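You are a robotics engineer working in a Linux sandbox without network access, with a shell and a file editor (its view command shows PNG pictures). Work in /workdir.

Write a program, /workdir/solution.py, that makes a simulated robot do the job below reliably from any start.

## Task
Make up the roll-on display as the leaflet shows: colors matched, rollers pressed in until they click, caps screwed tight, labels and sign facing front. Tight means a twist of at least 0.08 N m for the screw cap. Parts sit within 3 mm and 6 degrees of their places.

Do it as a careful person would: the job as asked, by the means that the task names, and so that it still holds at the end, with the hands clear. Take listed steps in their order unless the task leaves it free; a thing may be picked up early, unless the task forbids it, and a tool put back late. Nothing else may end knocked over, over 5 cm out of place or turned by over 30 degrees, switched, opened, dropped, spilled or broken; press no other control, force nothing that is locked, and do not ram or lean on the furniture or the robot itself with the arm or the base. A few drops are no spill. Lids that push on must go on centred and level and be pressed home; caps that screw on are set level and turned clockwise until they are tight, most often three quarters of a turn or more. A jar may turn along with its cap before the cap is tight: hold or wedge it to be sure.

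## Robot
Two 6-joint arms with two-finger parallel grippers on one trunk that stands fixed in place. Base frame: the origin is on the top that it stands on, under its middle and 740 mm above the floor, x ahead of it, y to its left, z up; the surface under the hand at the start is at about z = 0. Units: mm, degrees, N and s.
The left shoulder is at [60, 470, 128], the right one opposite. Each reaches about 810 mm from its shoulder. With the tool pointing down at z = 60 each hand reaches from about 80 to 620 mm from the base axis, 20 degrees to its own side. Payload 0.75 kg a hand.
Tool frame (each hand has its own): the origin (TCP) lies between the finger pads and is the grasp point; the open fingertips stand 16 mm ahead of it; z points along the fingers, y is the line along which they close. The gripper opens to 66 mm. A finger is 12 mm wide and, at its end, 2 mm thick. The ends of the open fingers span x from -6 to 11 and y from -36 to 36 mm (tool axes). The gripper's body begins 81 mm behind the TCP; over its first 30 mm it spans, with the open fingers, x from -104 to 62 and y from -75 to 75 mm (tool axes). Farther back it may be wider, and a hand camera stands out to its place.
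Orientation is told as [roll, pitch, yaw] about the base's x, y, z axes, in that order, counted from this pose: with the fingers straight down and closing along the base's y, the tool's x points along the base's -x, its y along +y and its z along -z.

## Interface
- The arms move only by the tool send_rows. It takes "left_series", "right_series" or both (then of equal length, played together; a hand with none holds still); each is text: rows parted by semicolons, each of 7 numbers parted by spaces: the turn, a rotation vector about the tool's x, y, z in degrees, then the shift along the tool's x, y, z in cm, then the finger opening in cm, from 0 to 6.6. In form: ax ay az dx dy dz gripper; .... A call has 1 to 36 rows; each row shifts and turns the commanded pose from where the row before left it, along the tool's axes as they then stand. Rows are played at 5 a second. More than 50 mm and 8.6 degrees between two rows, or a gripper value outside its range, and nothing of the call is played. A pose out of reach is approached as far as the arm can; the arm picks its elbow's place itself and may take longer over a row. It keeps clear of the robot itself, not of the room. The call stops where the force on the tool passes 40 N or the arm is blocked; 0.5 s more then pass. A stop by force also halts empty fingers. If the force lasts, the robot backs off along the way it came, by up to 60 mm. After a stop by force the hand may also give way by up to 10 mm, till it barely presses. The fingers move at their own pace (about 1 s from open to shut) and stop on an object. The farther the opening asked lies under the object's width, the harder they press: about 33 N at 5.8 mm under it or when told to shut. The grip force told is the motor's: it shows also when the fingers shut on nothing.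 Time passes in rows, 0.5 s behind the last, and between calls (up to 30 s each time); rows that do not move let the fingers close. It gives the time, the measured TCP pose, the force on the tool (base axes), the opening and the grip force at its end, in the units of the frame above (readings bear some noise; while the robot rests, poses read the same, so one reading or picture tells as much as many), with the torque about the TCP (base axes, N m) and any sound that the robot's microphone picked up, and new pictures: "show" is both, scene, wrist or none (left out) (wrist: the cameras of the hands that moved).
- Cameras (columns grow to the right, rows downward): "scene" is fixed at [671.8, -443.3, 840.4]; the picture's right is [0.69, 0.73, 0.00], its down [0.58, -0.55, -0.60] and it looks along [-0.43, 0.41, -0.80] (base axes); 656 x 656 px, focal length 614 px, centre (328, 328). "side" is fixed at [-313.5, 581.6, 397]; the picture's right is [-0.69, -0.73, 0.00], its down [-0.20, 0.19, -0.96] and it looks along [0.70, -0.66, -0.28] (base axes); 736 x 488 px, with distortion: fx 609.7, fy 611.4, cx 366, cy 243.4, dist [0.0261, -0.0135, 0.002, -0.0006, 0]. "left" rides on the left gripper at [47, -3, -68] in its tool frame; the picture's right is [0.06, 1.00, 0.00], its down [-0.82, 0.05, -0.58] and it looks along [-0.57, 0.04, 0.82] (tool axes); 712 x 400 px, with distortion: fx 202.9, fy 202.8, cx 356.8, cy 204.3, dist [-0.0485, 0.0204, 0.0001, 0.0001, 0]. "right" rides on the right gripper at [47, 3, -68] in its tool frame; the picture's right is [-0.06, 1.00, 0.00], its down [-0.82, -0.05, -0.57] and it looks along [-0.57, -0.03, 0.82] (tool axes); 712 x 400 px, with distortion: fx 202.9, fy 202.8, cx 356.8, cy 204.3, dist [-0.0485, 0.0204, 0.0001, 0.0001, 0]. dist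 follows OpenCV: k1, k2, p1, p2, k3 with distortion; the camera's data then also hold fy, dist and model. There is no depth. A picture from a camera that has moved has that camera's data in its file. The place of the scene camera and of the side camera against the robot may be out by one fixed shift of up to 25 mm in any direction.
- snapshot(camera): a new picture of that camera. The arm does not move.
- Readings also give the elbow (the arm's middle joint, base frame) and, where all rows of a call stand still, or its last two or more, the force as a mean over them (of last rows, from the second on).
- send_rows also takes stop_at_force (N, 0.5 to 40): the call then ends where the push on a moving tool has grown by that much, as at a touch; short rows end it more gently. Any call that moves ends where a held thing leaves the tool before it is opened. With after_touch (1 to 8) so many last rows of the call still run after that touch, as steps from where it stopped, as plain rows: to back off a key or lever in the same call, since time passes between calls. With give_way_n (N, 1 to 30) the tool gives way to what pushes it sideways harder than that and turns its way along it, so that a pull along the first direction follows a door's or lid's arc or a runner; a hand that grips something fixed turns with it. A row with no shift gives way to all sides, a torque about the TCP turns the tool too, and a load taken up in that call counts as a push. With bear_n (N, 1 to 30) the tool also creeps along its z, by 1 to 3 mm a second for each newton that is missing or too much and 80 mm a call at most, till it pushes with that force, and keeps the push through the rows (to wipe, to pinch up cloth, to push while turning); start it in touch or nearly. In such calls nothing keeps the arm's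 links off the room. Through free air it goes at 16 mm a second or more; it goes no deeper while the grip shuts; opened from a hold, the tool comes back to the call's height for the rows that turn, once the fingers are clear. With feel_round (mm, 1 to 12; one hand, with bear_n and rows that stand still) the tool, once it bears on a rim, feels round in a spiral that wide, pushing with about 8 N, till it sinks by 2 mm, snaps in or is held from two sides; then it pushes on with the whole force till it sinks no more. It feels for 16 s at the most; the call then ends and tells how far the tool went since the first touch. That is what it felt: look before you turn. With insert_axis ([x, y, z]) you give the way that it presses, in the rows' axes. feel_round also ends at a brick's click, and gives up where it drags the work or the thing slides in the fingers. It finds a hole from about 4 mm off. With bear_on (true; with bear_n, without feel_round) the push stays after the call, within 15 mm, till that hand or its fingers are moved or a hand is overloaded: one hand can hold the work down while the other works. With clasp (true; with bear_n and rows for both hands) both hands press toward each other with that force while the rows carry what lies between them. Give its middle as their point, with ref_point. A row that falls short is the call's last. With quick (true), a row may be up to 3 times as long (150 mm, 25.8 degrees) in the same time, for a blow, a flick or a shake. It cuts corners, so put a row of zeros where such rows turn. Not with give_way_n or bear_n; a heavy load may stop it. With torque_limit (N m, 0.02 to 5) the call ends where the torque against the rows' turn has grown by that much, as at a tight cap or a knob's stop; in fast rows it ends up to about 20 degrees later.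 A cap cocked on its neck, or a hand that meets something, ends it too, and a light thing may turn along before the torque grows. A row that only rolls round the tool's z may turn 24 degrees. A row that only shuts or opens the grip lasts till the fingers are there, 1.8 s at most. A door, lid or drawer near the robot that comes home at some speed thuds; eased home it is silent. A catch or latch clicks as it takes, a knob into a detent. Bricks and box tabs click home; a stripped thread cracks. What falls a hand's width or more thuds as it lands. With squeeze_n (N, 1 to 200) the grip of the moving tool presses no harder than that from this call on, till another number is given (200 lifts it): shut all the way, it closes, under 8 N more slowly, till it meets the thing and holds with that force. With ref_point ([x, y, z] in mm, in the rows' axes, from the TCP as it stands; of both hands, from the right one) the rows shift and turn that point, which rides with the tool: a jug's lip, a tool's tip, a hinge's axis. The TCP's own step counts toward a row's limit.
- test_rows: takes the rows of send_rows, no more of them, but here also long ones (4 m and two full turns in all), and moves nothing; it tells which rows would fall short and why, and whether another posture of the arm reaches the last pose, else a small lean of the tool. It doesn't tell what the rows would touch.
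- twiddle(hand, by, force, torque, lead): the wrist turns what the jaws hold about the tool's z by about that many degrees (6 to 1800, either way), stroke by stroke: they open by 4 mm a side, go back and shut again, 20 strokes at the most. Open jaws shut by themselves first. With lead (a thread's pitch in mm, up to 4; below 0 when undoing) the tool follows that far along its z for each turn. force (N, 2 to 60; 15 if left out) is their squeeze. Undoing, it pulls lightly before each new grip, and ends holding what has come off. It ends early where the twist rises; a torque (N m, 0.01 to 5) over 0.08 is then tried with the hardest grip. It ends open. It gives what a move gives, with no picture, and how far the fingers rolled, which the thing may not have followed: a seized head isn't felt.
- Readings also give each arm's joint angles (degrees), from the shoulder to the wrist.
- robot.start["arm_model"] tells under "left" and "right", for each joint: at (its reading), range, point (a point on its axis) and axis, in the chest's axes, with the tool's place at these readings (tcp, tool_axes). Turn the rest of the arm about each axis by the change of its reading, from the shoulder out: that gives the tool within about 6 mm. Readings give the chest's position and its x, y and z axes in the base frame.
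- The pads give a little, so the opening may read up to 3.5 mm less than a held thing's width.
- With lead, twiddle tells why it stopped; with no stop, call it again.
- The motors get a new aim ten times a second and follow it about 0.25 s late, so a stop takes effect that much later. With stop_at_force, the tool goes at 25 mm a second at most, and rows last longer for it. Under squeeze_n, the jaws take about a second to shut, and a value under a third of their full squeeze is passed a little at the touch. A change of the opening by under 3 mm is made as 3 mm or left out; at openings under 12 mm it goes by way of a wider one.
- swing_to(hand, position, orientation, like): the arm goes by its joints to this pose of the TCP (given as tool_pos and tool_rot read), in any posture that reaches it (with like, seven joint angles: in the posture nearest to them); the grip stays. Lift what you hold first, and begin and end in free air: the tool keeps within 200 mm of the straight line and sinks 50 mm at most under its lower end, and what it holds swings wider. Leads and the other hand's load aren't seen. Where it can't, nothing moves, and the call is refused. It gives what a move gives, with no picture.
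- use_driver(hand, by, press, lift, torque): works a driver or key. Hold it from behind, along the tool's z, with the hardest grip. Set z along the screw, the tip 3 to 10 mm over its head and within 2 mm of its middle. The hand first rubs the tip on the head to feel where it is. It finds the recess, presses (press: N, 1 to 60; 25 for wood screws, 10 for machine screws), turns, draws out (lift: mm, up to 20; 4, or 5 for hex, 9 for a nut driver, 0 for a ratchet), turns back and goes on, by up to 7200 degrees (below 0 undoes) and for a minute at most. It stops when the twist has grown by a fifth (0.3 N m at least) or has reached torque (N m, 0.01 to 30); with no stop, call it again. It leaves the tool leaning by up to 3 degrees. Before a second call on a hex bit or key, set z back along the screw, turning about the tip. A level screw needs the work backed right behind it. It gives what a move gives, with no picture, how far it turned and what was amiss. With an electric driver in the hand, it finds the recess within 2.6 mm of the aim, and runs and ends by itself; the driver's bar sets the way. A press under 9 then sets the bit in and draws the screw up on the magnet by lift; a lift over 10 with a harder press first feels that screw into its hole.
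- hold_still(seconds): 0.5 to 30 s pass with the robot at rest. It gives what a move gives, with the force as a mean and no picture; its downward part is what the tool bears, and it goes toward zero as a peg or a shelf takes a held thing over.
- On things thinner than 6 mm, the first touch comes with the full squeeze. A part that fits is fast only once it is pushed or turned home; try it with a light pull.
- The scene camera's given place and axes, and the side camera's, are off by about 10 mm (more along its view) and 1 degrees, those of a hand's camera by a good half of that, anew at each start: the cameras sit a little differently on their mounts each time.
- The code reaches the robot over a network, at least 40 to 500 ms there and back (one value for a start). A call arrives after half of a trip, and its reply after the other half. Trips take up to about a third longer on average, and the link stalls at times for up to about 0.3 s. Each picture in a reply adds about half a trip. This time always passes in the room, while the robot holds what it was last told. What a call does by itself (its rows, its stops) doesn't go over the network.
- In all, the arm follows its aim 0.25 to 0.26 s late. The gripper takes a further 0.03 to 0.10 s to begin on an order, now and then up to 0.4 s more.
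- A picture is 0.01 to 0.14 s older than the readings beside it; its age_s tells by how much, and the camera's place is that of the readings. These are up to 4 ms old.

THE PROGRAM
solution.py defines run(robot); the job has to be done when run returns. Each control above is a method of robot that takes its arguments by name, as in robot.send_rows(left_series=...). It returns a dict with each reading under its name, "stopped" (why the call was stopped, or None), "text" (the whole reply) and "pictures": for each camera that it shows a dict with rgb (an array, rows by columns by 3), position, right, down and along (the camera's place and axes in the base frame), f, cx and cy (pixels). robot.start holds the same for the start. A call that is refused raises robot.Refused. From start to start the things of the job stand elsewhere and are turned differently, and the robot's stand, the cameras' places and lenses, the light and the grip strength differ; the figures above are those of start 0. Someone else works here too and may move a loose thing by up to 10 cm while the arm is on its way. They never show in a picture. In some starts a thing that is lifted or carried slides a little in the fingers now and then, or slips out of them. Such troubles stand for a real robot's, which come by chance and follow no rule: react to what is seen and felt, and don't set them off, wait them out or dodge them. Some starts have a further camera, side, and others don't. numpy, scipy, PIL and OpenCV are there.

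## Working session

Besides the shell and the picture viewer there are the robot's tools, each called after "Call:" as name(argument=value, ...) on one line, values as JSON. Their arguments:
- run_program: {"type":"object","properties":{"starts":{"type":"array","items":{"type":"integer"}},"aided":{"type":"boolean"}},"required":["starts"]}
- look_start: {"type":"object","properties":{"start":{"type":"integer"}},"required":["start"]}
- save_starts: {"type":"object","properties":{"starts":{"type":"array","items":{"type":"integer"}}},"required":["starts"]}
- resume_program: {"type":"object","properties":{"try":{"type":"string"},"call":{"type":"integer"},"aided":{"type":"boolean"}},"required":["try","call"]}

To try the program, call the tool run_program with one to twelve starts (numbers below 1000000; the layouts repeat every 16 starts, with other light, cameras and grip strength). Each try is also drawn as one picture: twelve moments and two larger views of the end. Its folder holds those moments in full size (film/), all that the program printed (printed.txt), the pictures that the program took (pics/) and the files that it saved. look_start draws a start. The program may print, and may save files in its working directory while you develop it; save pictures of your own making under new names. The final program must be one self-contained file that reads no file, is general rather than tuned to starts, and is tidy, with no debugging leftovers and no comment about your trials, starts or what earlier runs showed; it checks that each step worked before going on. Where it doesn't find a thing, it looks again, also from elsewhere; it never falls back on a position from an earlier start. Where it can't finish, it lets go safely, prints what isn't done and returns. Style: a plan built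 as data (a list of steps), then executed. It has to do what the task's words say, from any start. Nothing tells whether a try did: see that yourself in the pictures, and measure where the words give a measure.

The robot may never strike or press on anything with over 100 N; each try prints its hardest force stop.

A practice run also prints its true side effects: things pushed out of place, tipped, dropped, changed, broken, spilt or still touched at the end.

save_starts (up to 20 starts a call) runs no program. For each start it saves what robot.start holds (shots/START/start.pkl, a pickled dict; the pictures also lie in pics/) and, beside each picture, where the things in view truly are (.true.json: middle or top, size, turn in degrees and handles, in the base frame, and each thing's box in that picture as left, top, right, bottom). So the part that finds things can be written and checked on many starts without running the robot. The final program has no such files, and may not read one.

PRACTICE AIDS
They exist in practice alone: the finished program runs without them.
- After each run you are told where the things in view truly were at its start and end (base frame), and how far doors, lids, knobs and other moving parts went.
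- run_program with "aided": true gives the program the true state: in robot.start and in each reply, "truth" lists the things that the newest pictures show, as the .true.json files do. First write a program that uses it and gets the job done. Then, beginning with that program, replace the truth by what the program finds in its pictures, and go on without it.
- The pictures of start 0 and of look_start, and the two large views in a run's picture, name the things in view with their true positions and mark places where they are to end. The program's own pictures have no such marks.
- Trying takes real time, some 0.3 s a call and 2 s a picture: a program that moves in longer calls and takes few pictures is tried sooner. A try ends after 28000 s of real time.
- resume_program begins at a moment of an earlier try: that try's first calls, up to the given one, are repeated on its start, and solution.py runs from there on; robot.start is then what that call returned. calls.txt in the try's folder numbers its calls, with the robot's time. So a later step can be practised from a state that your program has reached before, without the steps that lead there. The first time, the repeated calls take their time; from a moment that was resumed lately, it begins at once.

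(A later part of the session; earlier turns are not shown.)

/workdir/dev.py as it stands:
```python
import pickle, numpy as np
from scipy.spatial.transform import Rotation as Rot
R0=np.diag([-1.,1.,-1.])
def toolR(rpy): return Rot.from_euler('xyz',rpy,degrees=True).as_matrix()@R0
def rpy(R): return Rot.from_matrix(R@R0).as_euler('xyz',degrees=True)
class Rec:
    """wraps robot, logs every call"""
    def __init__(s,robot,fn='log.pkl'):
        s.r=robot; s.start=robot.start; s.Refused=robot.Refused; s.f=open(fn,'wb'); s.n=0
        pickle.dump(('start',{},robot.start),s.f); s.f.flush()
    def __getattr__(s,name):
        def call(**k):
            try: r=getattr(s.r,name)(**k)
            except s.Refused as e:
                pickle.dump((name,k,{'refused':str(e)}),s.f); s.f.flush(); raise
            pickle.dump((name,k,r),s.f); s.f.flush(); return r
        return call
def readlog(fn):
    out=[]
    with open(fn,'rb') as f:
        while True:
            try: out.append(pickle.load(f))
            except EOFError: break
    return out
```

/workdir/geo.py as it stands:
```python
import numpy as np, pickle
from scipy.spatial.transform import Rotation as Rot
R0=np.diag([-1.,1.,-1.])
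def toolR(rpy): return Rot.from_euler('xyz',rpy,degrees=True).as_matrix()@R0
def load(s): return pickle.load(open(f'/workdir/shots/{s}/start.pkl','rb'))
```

View /workdir/v/m1.png

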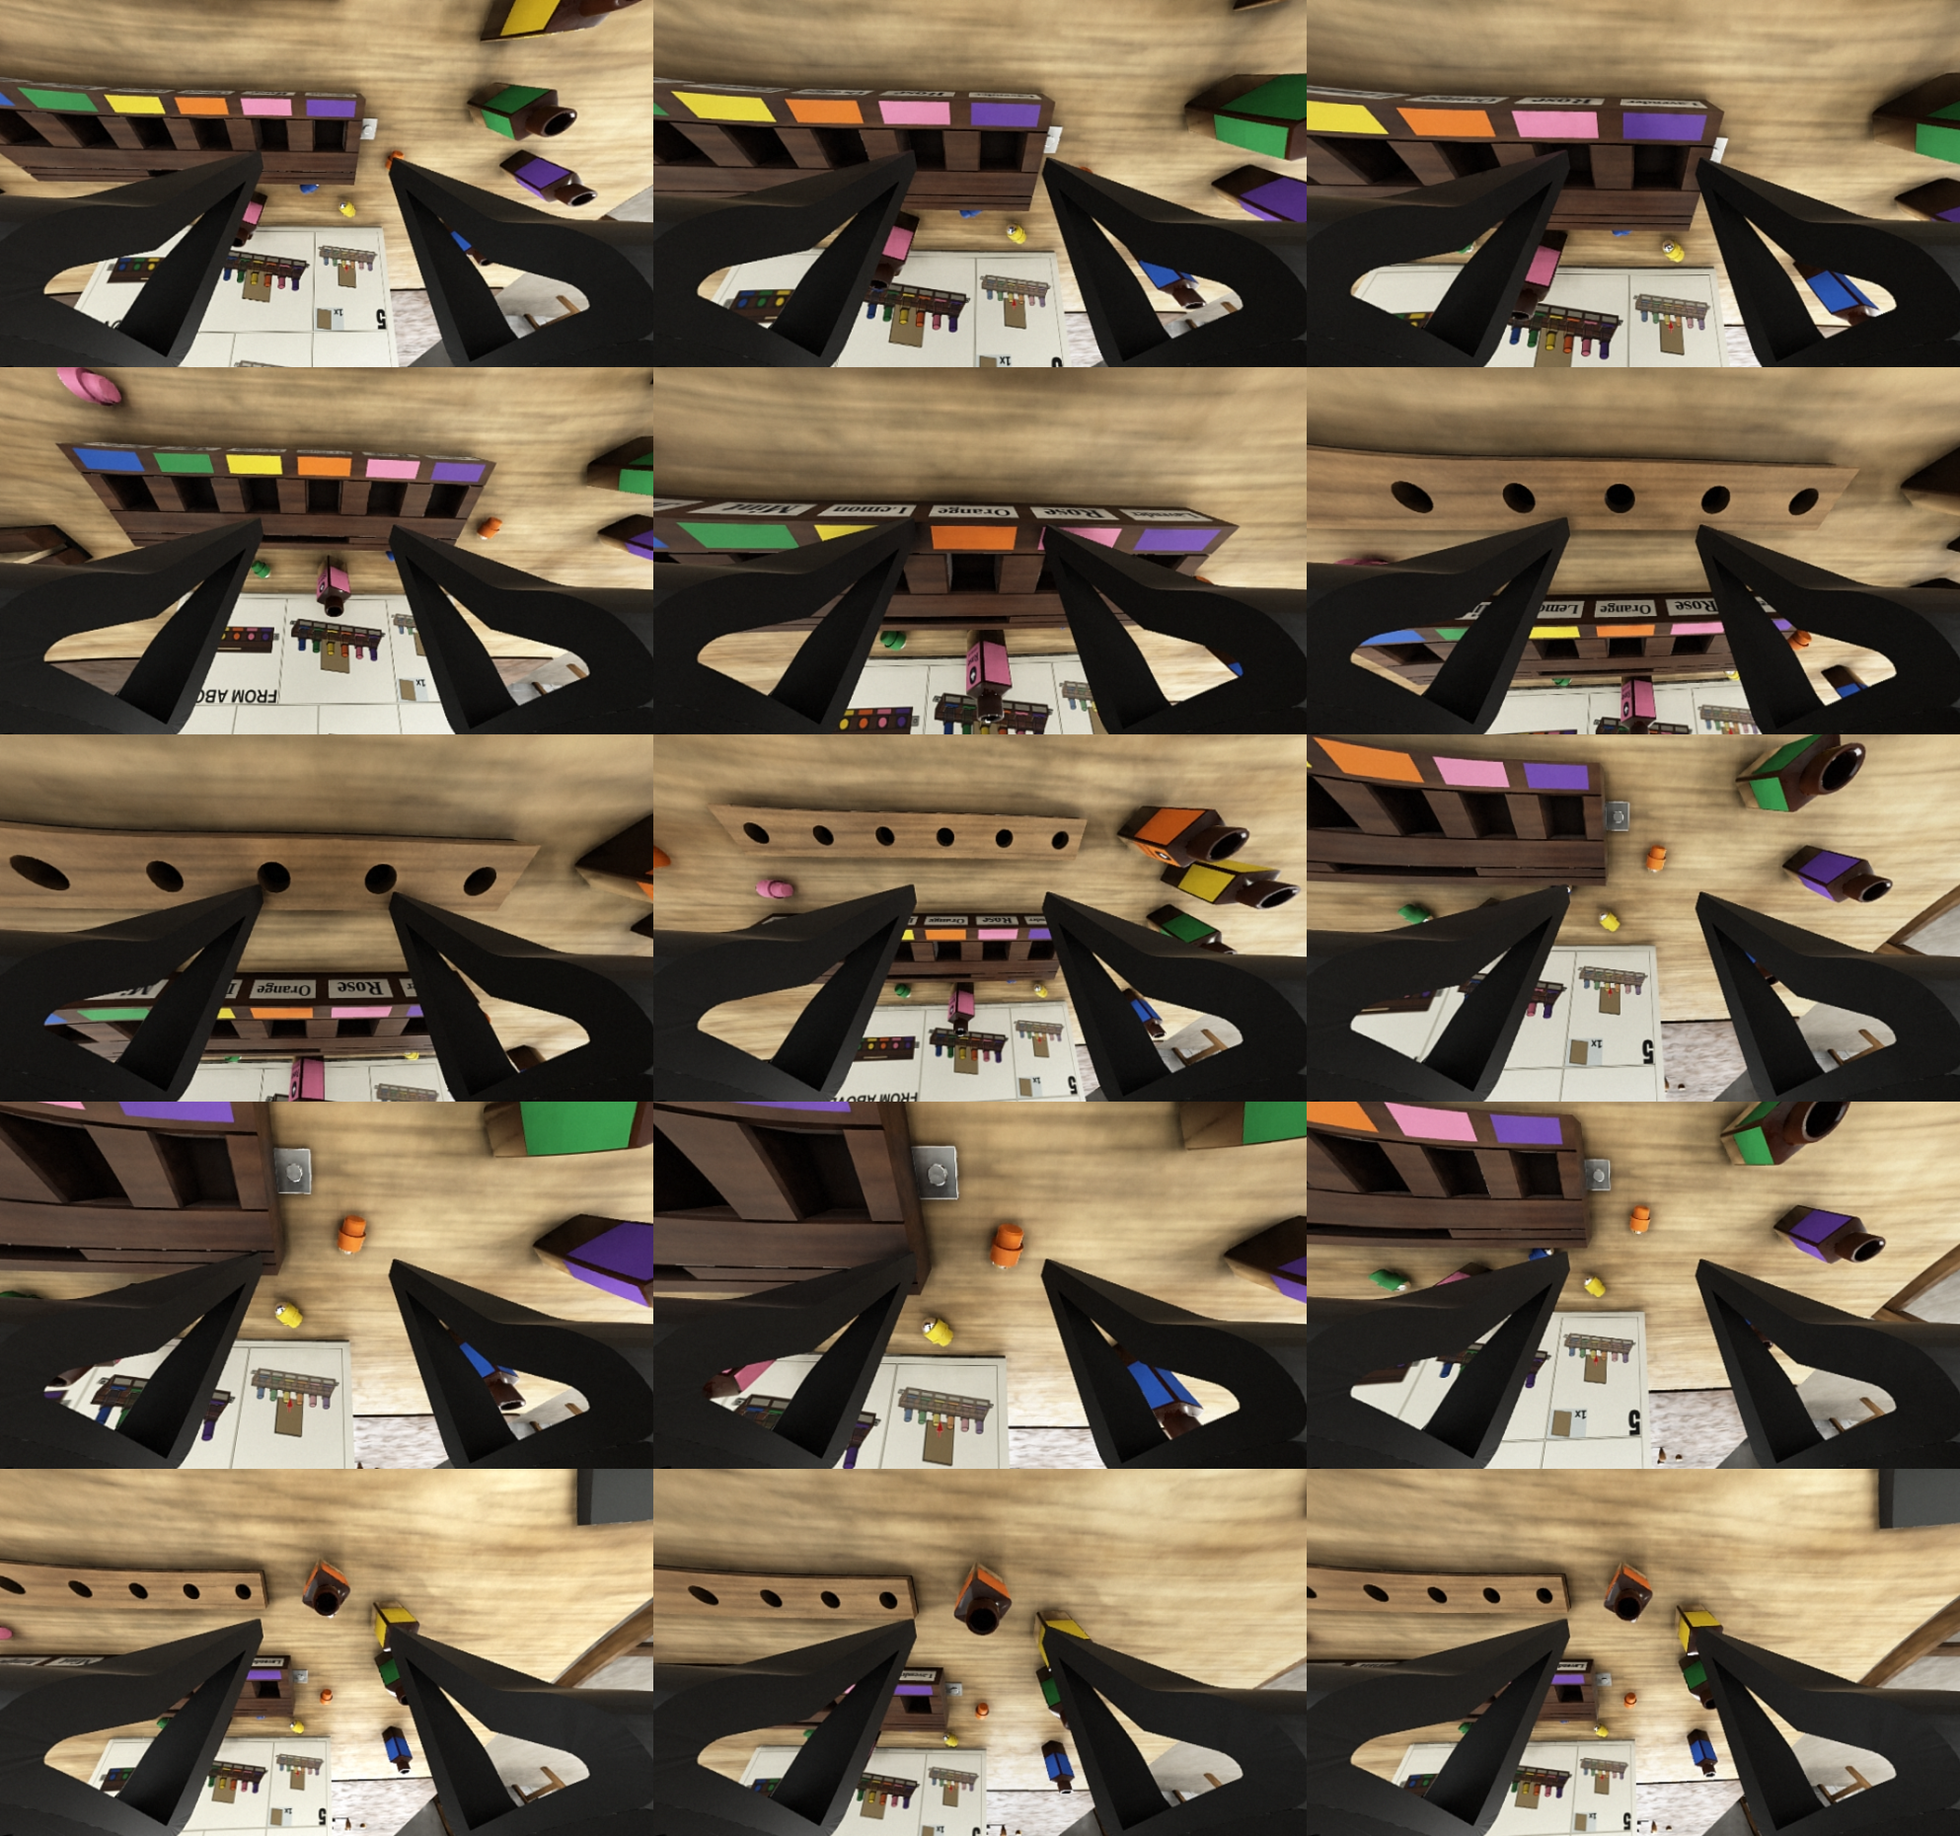

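View /workdir/v/m2.png

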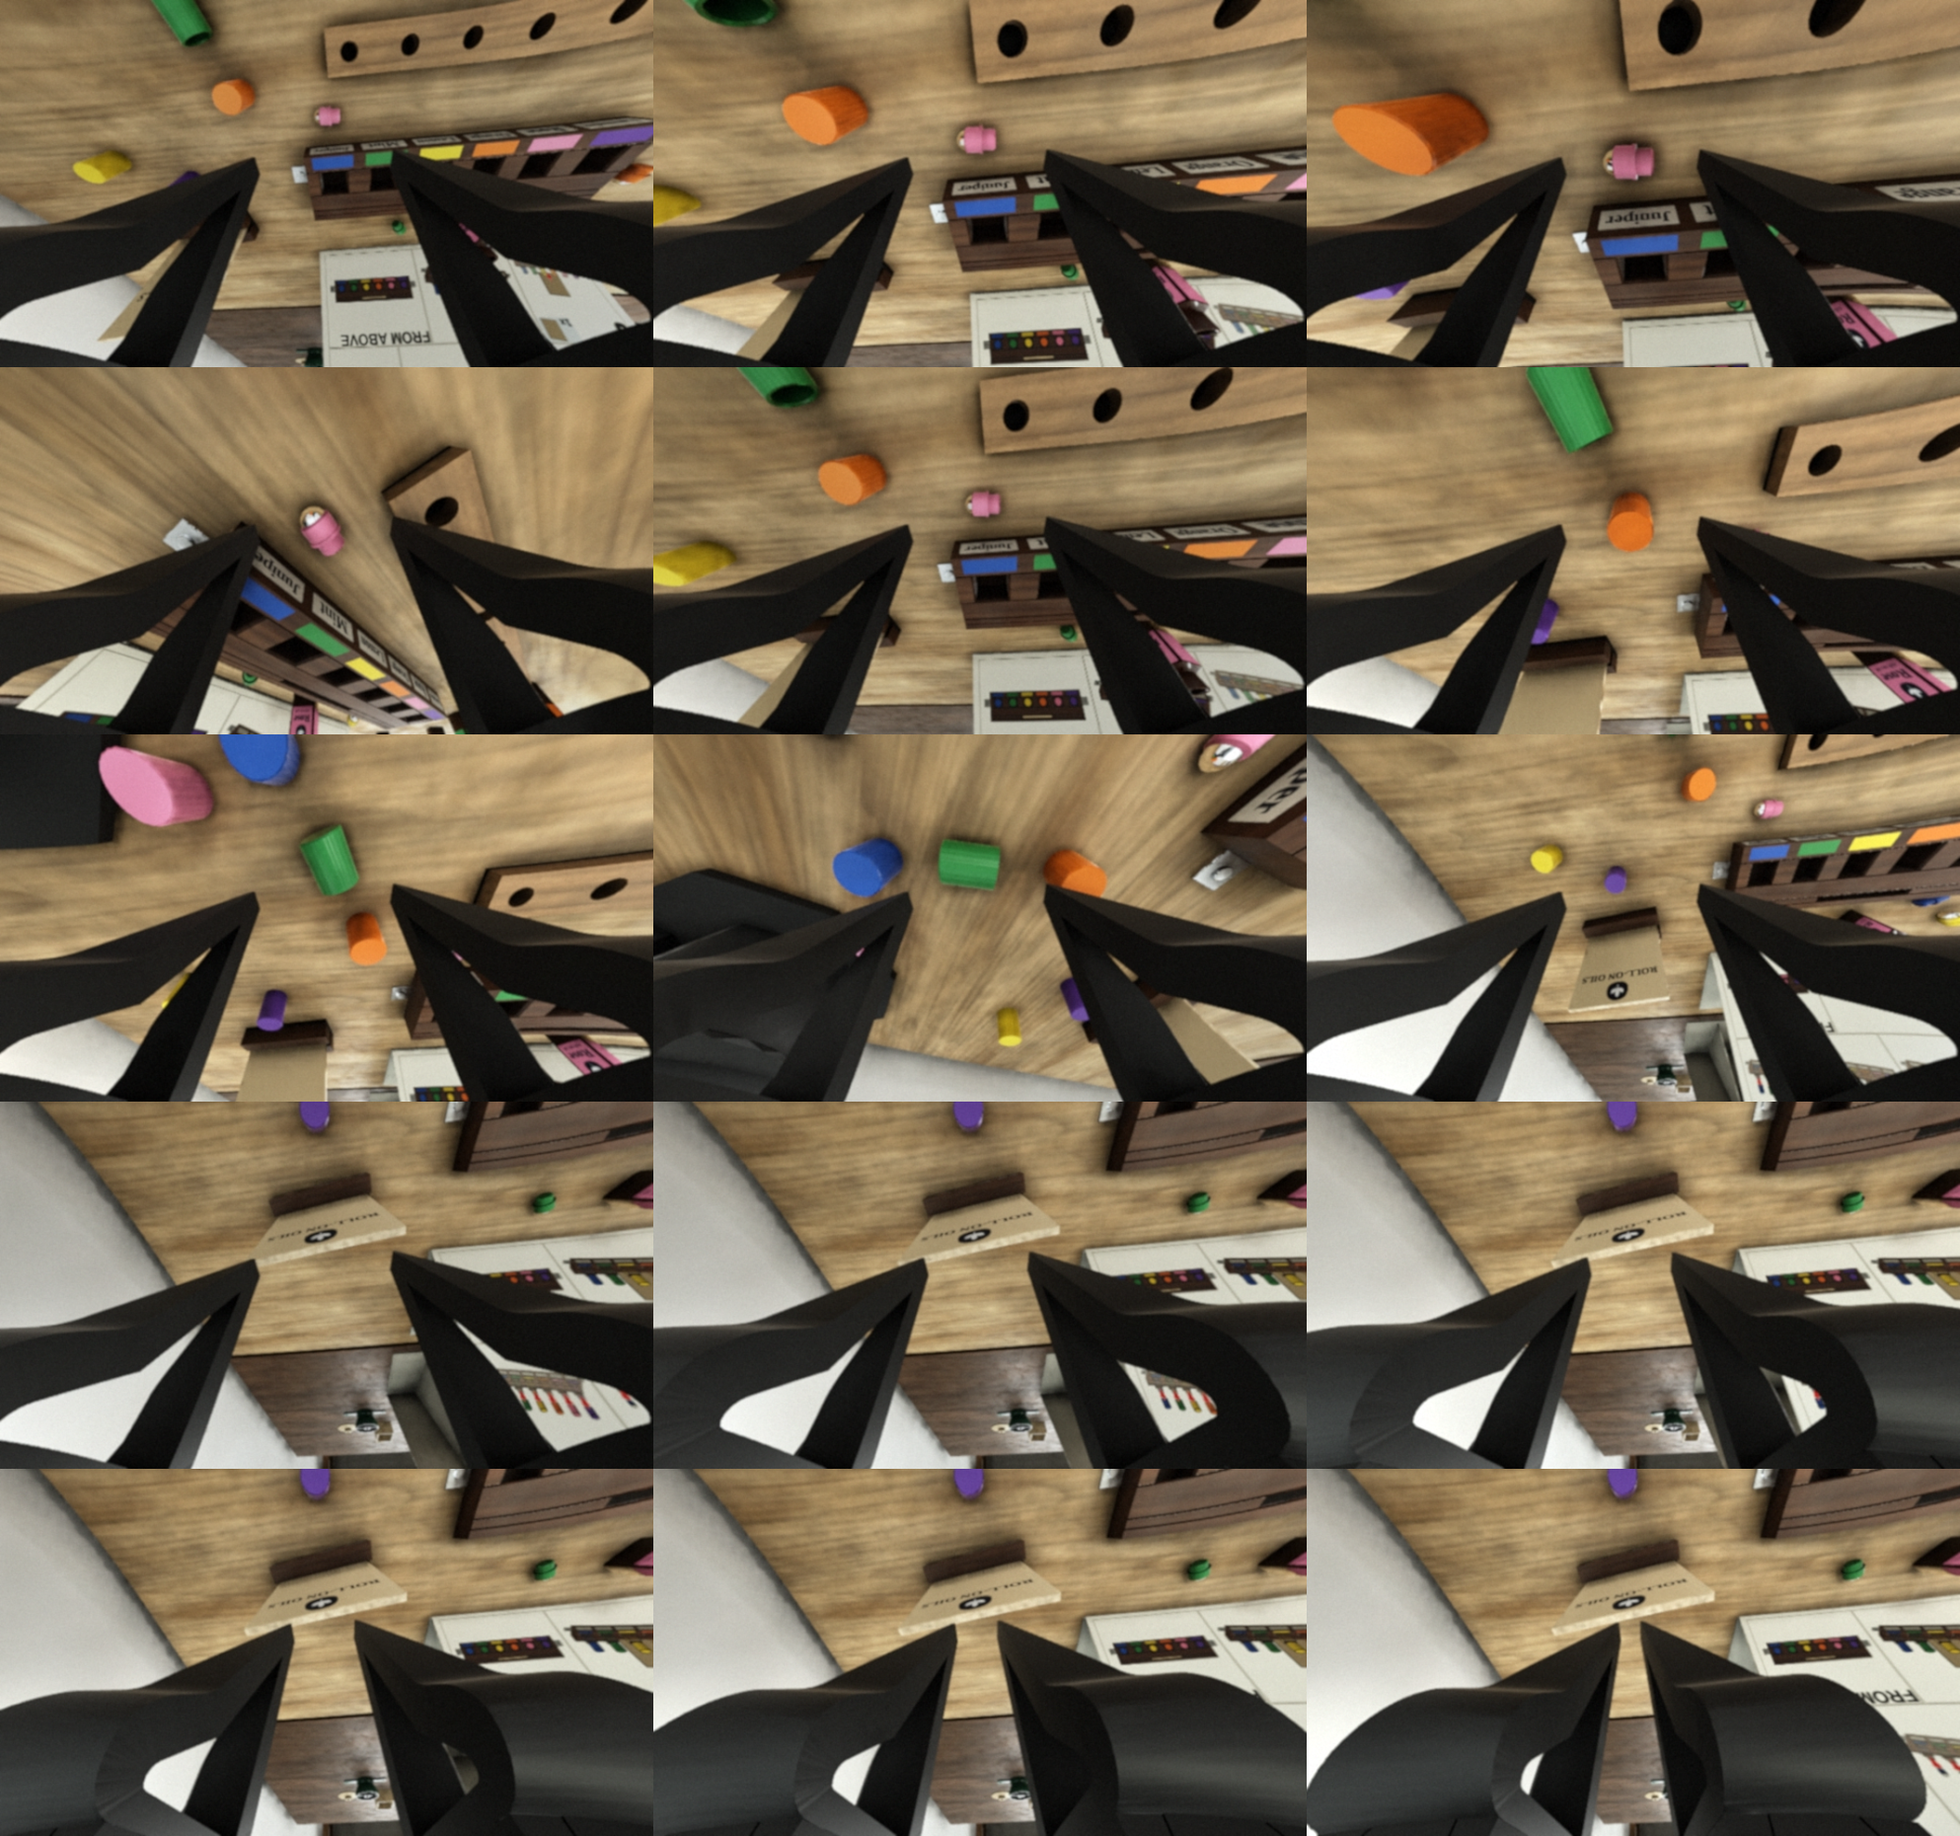

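```bash
cd /workdir; cat > k1.py <<'E'
from dev import *
np.set_printoptions(precision=3,suppress=True,linewidth=200)
L=readlog('runs/005_start0/log.pkl')
st=L[0][2]
def fk_model(m,q,chest):
    T=np.eye(4)
    for i in range(7):
        a=np.array(m['axis'][i]); 
        if not a.any(): continue
        R=Rot.from_rotvec(a/np.linalg.norm(a)*np.radians(q[i]-m['at'][i])).as_matrix(); p=np.array(m['point'][i])
        A=np.eye(4);A[:3,:3]=R;A[:3,3]=p-R@p;T=T@A
    return T
for h in ['left','right']:
    m=st['arm_model'][h]
    # zero config
    q=np.zeros(7); 
    T=np.eye(4)
    for i in range(7):
        a=np.array(m['axis'][i])
        print(i,T[:3,:3]@m['point'][i]+T[:3,3],T[:3,:3]@a)
        if not a.any(): continue
        R=Rot.from_rotvec(a/np.linalg.norm(a)*np.radians(q[i]-m['at'][i])).as_matrix(); p=np.array(m['point'][i])
        A=np.eye(4);A[:3,:3]=R;A[:3,3]=p-R@p;T=T@A
    print('tcp',T[:3,:3]@m['tcp']+T[:3,3]); print(T[:3,:3]@np.array(m['tool_axes']).T)
    for n,k,r in L[1:70:4]:
        if 'refused' in r: continue
        T=fk_model(m,r[h+'_joint angles'],None)
        p=T[:3,:3]@m['tcp']+T[:3,3]+[0,0,128]; R=T[:3,:3]@np.array(m['tool_axes']).T
        c=r['pictures'].get(h)
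        Rr=toolR(r[h+'_tool_rot'])
        print(p-r[h+'_tool_pos'],rpy(R)-r[h+'_tool_rot'],r['chest position'], Rr.T@(c['position']-r[h+'_tool_pos']) if c else '')
E
python3 k1.py
```

```text
0 [ 60. 470. -48.] [ 0.  0. -1.]
1 [ 60. 470.   0.] [-0.  1.  0.]
2 [ 60. 470.   0.] [0. 0. 0.]
3 [119.593 470.045 300.013] [-0.  1. -0.]
4 [119.564 470.013 500.032] [-0. -0. -1.]
5 [119.542 470.057 599.962] [-0.  1. -0.]
6 [119.505 469.97  704.772] [ 0. -0. -1.]
tcp [119.347 470.006 799.681]
[[ 1.     0.001 -0.001]
 [-0.001  1.     0.   ]
 [ 0.001 -0.     1.   ]]
[ 0.361  0.183 -0.232] [0.097 0.063 0.064] [0.0, 0.0, 128.1] 
[ 0.423  0.248 -0.347] [ 0.062 -0.027  0.051] [0.0, 0.0, 128.1] 
[-0.237 -0.309  0.198] [-0.014 -0.033 -0.046] [0.0, 0.0, 128.1] 
[-0.145  0.214 -0.227] [ 0.002  0.008 -0.026] [0.0, 0.0, 128.1] 
[ 0.543 -0.17   0.196] [-0.065 -0.088  0.093] [0.0, 0.0, 128.1] 
[0.457 0.346 0.014] [ 0.086  0.047 -0.021] [0.0, 0.0, 128.1] 
[ 0.309 -0.171  0.166] [-0.016 -0.086 -0.008] [0.0, 0.0, 128.1] 
[-0.115 -0.155  0.26 ] [ 0.013  0.064 -0.008] [0.0, 0.0, 128.1] 
[ 0.286 -0.376  0.196] [-0.046  0.     0.102] [0.0, 0.0, 128.1] 
[-0.034 -0.16   0.143] [-0.031 -0.026  0.061] [0.0, 0.0, 128.1] 
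[ 0.012 -0.492  0.106] [-0.016 -0.013 -0.042] [0.0, 0.0, 128.1] 
[-0.174 -0.109  0.168] [-0.044 -0.009  0.058] [0.0, 0.0, 128.1] 
[-0.053 -0.144  0.421] [-0.002 -0.001 -0.044] [0.0, 0.0, 128.1] 
[-0.053 -0.144 -0.279] [-0.002  0.099 -0.044] [0.0, 0.0, 128.1] 
[-0.047 -0.188 -0.14 ] [-0.03   0.003 -0.044] [0.0, 0.0, 128.1] 
[-0.142 -0.131 -0.001] [-0.058  0.007 -0.045] [0.0, 0.0, 128.1] 
0 [  60. -470.  -48.] [0. 0. 1.]
1 [  60. -470.    0.] [0. 1. 0.]
2 [  60. -470.    0.] [0. 0. 0.]
3 [ 119.5   -470.031  300.077] [0. 1. 0.]
4 [ 119.599 -470.013  500.056] [-0.  0.  1.]
5 [ 119.599 -469.94   600.124] [-0.  1. -0.]
6 [ 119.589 -469.955  704.829] [-0.  0.  1.]
tcp [ 119.542 -470.024  799.834]
[[ 1.    -0.001 -0.001]
 [ 0.001  1.     0.   ]
 [ 0.001 -0.     1.   ]]
[-0.334  0.115  0.422] [ 0.072  0.017 -0.048] [0.0, 0.0, 128.1] 
[-0.238  0.256 -0.089] [0.014 0.008 0.051] [0.0, 0.0, 128.1] 
[ 0.28   0.183 -0.065] [ 0.116 -0.091  0.051] [0.0, 0.0, 128.1] 
[-0.149  0.128  0.281] [ 0.116 -0.091  0.051] [0.0, 0.0, 128.1] 
[-0.163 -0.198 -0.436] [-0.109  0.076  0.044] [0.0, 0.0, 128.1] 
[-0.257 -0.155 -0.097] [-0.08  -0.02   0.045] [0.0, 0.0, 128.1] 
[-0.134 -0.376 -0.097] [-0.08  -0.02  -0.055] [0.0, 0.0, 128.1] 
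[-0.13  -0.333  0.141] [-0.051 -0.015 -0.055] [0.0, 0.0, 128.1] 
[-0.03  -0.233 -0.059] [-0.051 -0.015 -0.055] [0.0, 0.0, 128.1] 
[ 0.173 -0.283 -0.005] [ 0.009 -0.041  0.021] [0.0, 0.0, 128.1] 
[-0.074 -0.743 -0.354] [-0.045  0.021 -0.008] [0.0, 0.0, 128.1] 
[0.229 0.147 0.496] [ 0.075 -0.051 -0.07 ] [0.0, 0.0, 128.1] 
[-0.407 -0.349 -0.043] [-0.031  0.009 -0.003] [0.0, 0.0, 128.1] 
[ 0.076 -0.28  -0.017] [-0.017 -0.059 -0.058] [0.0, 0.0, 128.1] 
[-0.334  0.25   0.179] [-0.015  0.021  0.051] [0.0, 0.0, 128.1] [ 46.948   2.98  -68.642]
[-0.01  -0.147 -0.021] [-0.036 -0.009  0.058] [0.0, 0.0, 128.1] [ 47.164   2.561 -68.362]
```

```bash
cd /workdir; cat > boxcal.py <<'E'
from geo import *
import json, cv2, itertools
from scipy.optimize import least_squares
np.set_printoptions(precision=3,suppress=True,linewidth=200)
def proj(c,R,p,X,dist=True):
    Y=(X-p)@R
    x=Y[...,0]/Y[...,2]; y=Y[...,1]/Y[...,2]
    if dist and 'dist' in c:
        k1,k2,p1,p2,k3=c['dist']; r2=x*x+y*y; d=1+k1*r2+k2*r2*r2+k3*r2**3
        x,y=x*d+2*p1*x*y+p2*(r2+2*x*x), y*d+p1*(r2+2*y*y)+2*p2*x*y
    return np.stack([c['f']*x+c['cx'],c.get('fy',c['f'])*y+c['cy']],-1)
S=np.array(list(itertools.product([-.5,.5],repeat=3)))
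def corners(t):
    R=Rot.from_euler('z',t['yaw'],degrees=True).as_matrix()
    return (S*t['size'])@R.T+t['centre']
def camR(c):
    R=np.stack([c['right'],c['down'],c['along']],1); u,_,v=np.linalg.svd(R); return u@v
def cal(s,name,verbose=False,dist=True):
    d=load(s); c=d['pictures'][name]; T=[t for t in json.load(open(f'shots/{s}/pics/000_{name}.true.json'))['things'] if 'box' in t and t['tilt']==0]
    H,W=c['rgb'].shape[:2]
    T=[t for t in T if t['box'][0]>0 and t['box'][1]>0 and t['box'][2]<W and t['box'][3]<H]
    X=np.array([corners(t) for t in T]); B=np.array([t['box'] for t in T]); R=camR(c)
    def res(v):
        u=proj(c,R@Rot.from_rotvec(v[:3]).as_matrix(),c['position']+v[3:6],X,dist)
        return (np.concatenate([u.min(1),u.max(1)],1)-B).ravel()
    o=least_squares(res,np.zeros(6),x_scale=[.01]*3+[10]*3)
    if verbose:
        for t,r in zip(T,o.fun.reshape(-1,4)): print(t['name'],r)
    return R@Rot.from_rotvec(o.x[:3]).as_matrix(),c['position']+o.x[3:6],o,len(T)
if __name__=='__main__':
    for n in ['scene','side','left','right']:
        R,p,o,k=cal(0,n,True); print(n,np.degrees(o.x[:3]),o.x[3:],o.fun.std())
E
python3 boxcal.py
```

```text
lavender oil bottle [-2.461 -1.4    1.835  2.33 ]
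rose oil bottle [-3.487 -3.272  0.792  1.788]
orange oil bottle [-1.524 -1.748  0.917  2.024]
lemon oil bottle [-1.747 -3.001  2.183  2.15 ]
mint oil bottle [-1.246 -1.232  1.396  1.579]
juniper oil bottle [-2.949 -1.969  2.256  2.456]
wooden sign [-0.714  1.634 -0.585  0.326]
screw cap [-0.288 -0.729  0.701  0.521]
screw cap [-1.198 -3.305  4.501  3.149]
screw cap [-3.9   -3.108  3.544  3.94 ]
screw cap [ 0.542 -2.178  0.887  0.409]
scene [-1.142  0.185 -0.072] [-24.376  17.968  -3.122] 2.1999428385871815
rose oil bottle [ 0.657 -2.012  1.824  4.375]
orange oil bottle [ 0.236 -1.462  0.37   1.968]
lemon oil bottle [-1.86  -2.746  0.624  2.113]
mint oil bottle [-0.43  -1.098  1.106  0.266]
wooden sign [ 0.686 -0.179  1.935 -0.377]
screw cap [-1.805 -0.525  2.8    1.007]
screw cap [-12.121  -5.216   3.678   2.662]
screw cap [-2.405 -0.931  3.997  1.806]
screw cap [-1.712  0.106  3.031  0.273]
side [-0.615 -0.196 -0.425] [ -0.546 -13.317  -0.608] 2.892976410641588
lavender oil bottle [-4.96  -2.786  2.144  1.243]
rose oil bottle [-2.693 -2.868  6.432  1.464]
mint oil bottle [-3.565  1.048  2.086  1.028]
left [1.226 0.78  1.487] [ 10.607 -14.416  14.487] 3.1164005323794353
wooden sign [-15.214 -49.253  35.601  -2.482]
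screw cap [ 3.665 -0.394 -0.345  1.375]
screw cap [ 6.495 12.459 -2.93   8.827]
screw cap [-6.657  7.134 -7.982 10.879]
right [ 5.573 16.971 15.445] [  17.699 -103.238   92.336] 16.784650067752434
```

```bash
cd /workdir; cat > rect.py <<'E'
from dev import *
from boxcal import proj, camR
import cv2
def ortho(c,R,p,z,x0,x1,y0,y1,s,Rw=np.eye(3),pw=np.zeros(3)):
    xs=np.arange(x1,x0,-1/s); ys=np.arange(y1,y0,-1/s)
    X=np.stack([*np.meshgrid(xs,ys,indexing='ij'),np.full((len(xs),len(ys)),z)],-1)@Rw.T+pw
    u=proj(c,R,p,X).astype(np.float32)
    return cv2.remap(c['rgb'],u[...,0],u[...,1],cv2.INTER_CUBIC)[...,::-1]
E
python3 - <<'E'
from rect import *
L=readlog('runs/005_start0/log.pkl')
P=[(r['pictures']['left'],r) for n,k,r in L if 'pictures' in r and 'left' in r['pictures']]
out=[]
for i in [1,4,9]:
    c=P[i][0]
    out.append(ortho(c,camR(c),c['position'],30,300,440,-180,200,4.5))
im=np.vstack(out); im=(255*(im/255)**0.6).astype(np.uint8)
cv2.imwrite('v/m1.png',im)
E
```

```text
(no output)
```

View /workdir/v/m1.png

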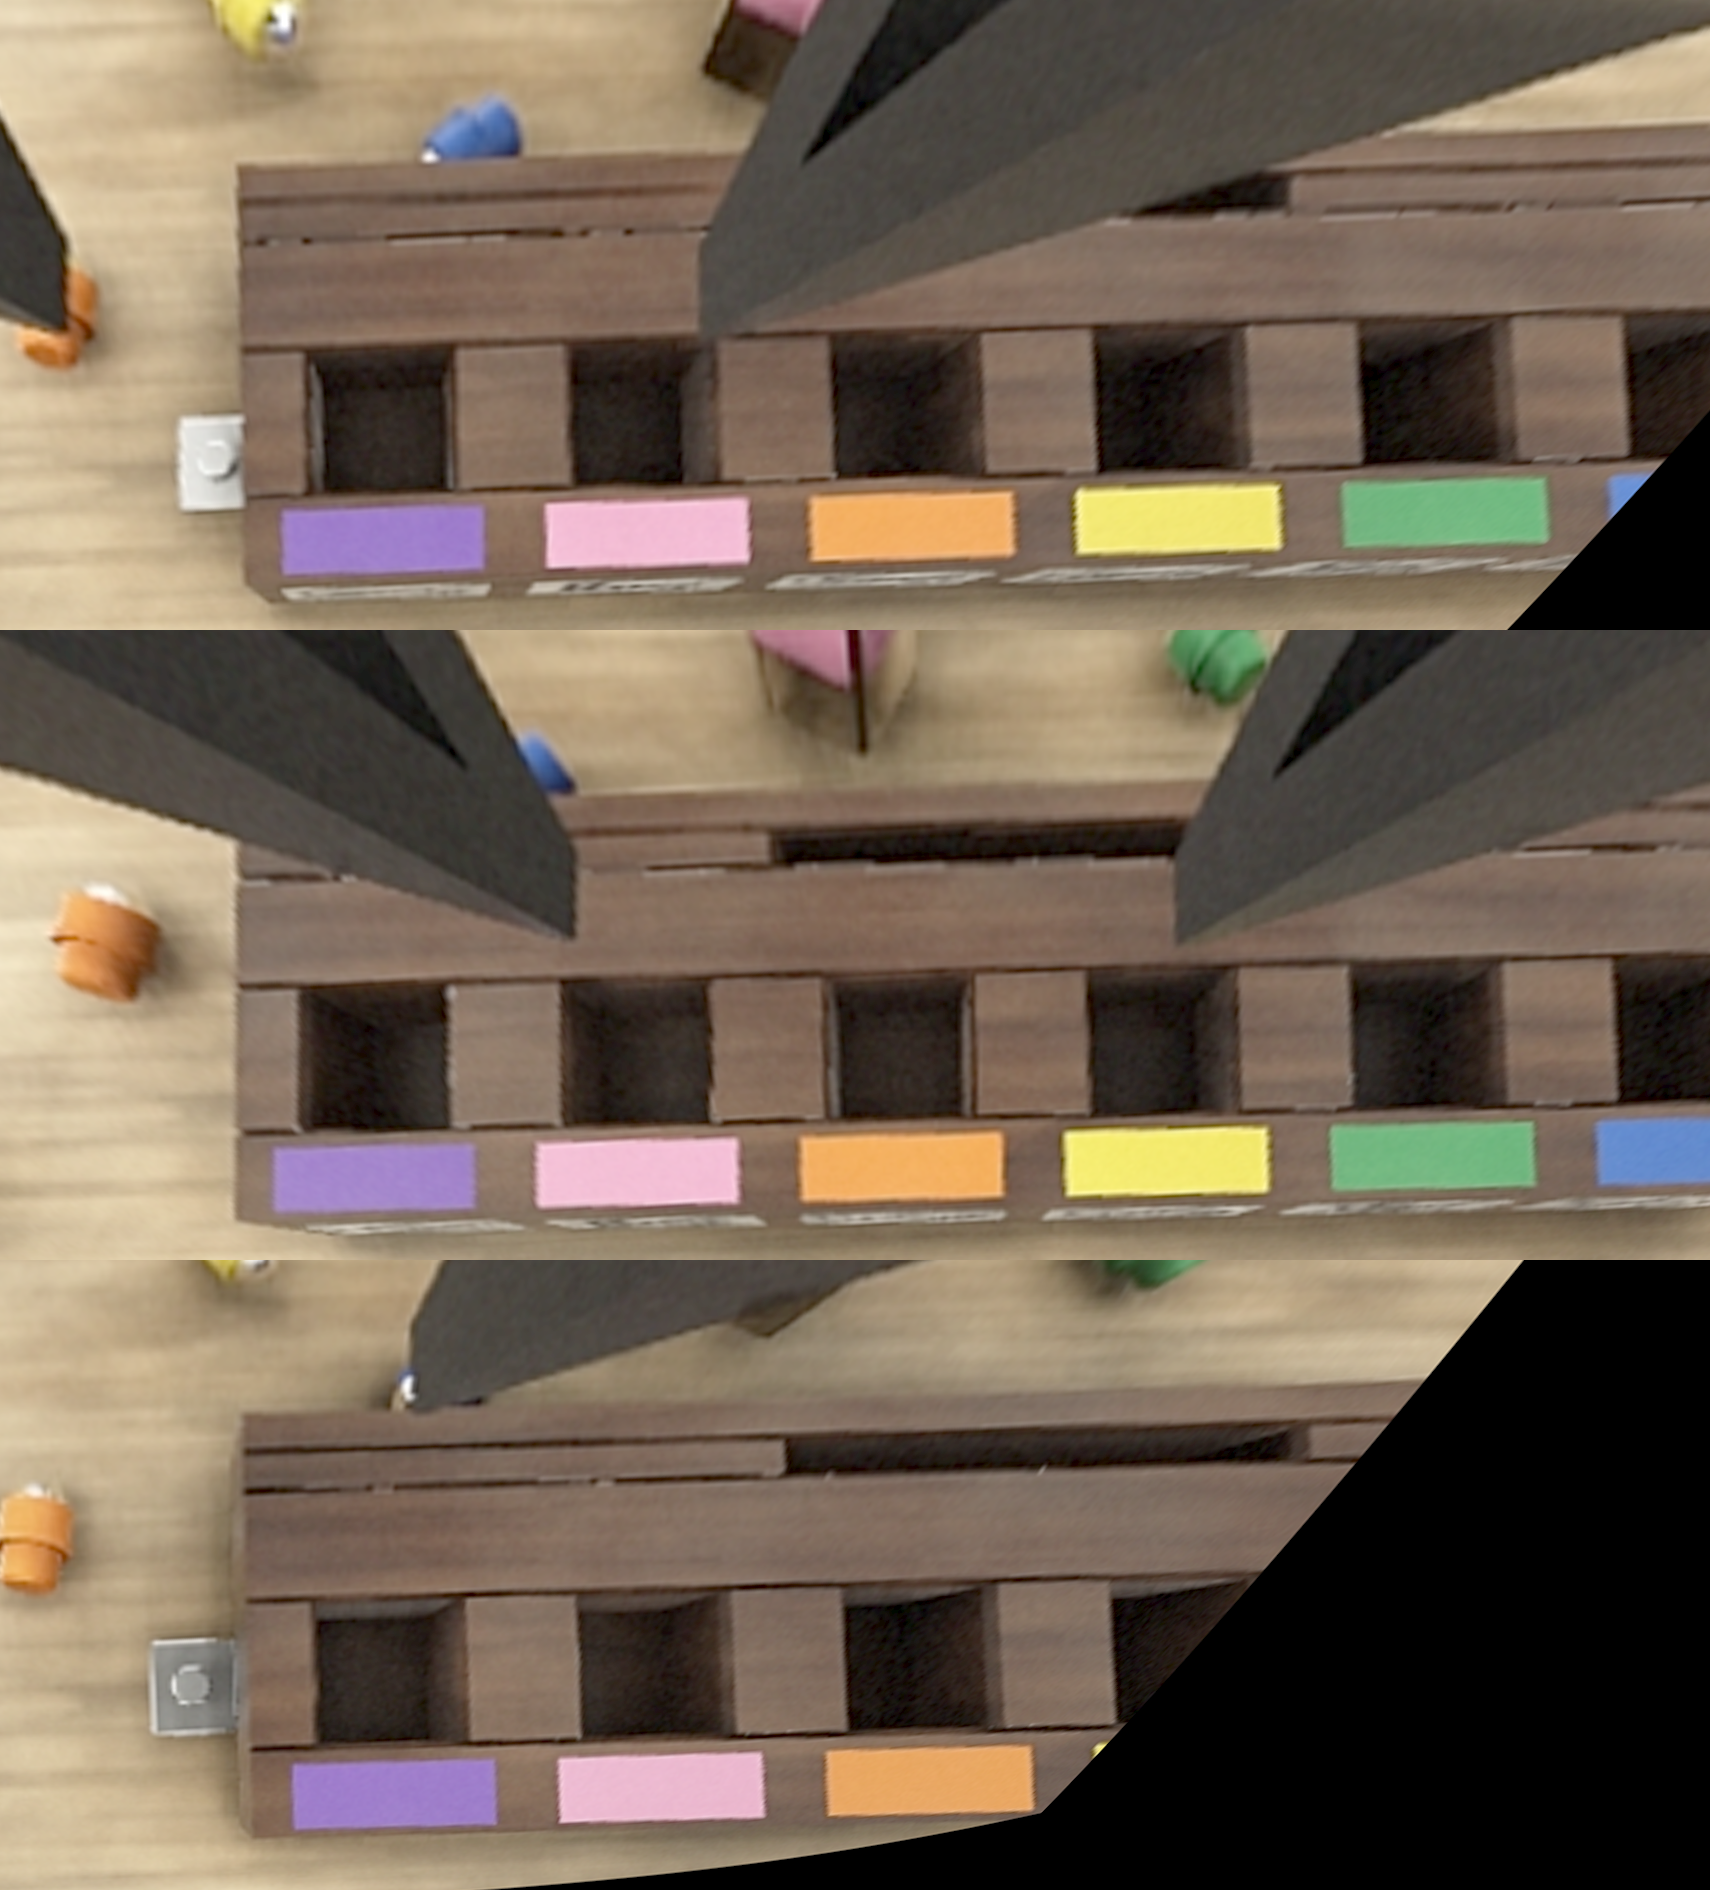

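```bash
cd /workdir; cat > solution.py <<'E'
import sys; sys.path.insert(0,'/workdir')
from dev import *
def run(robot):
    robot=Rec(robot)
    rng=np.random.default_rng(1)
    def go(h,p,R,g=6.6,show=True):
        try: robot.swing_to(hand=h,position=list(map(float,p)),orientation=list(map(float,rpy(R))))
        except robot.Refused as e: print('refused',np.round(p),np.round(rpy(R)),e); return
        r=robot.send_rows(**{h+'_series':';'.join([f'0 0 0 0 0 0 {g}']*3)})
        if show: r=robot.send_rows(**{h+'_series':f'0 0 0 0 0 0 {g}'},show='wrist')
        if r['stopped']: print(r['stopped'])
    for h,s in (('left',1),('right',-1)):
        go(h,[280,s*420,300],R0,show=False)
    for h,s in (('left',1),('right',-1)):
        go(h,[200,s*250,230],R0,show=False)
        for g in [6.6,5,3.5,2,0]:
            go(h,[200,s*250,230],R0,g)
        for k in range(36):
            p=np.array([rng.uniform(270,400),s*rng.uniform(-110,150),rng.uniform(135,200)])
            if p[1]<-120: p[2]=max(p[2],200)
            yaw=rng.uniform(-100,100) if k%2 else rng.uniform(-25,25)
            tilt=rng.uniform(0,35) if k%3 else 0
            az=rng.uniform(0,2*np.pi)
            R=Rot.from_rotvec(np.radians(tilt)*np.array([np.cos(az),np.sin(az),0])).as_matrix()@toolR([0,0,yaw])
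            p[0]=min(p[0],370) if R[0,2]<0 else p[0]
            go(h,p,R)
        go(h,[280,s*420,300],R0,show=False)
    robot.snapshot(camera='scene'); robot.snapshot(camera='side')
E
```

```text
(no output)
```

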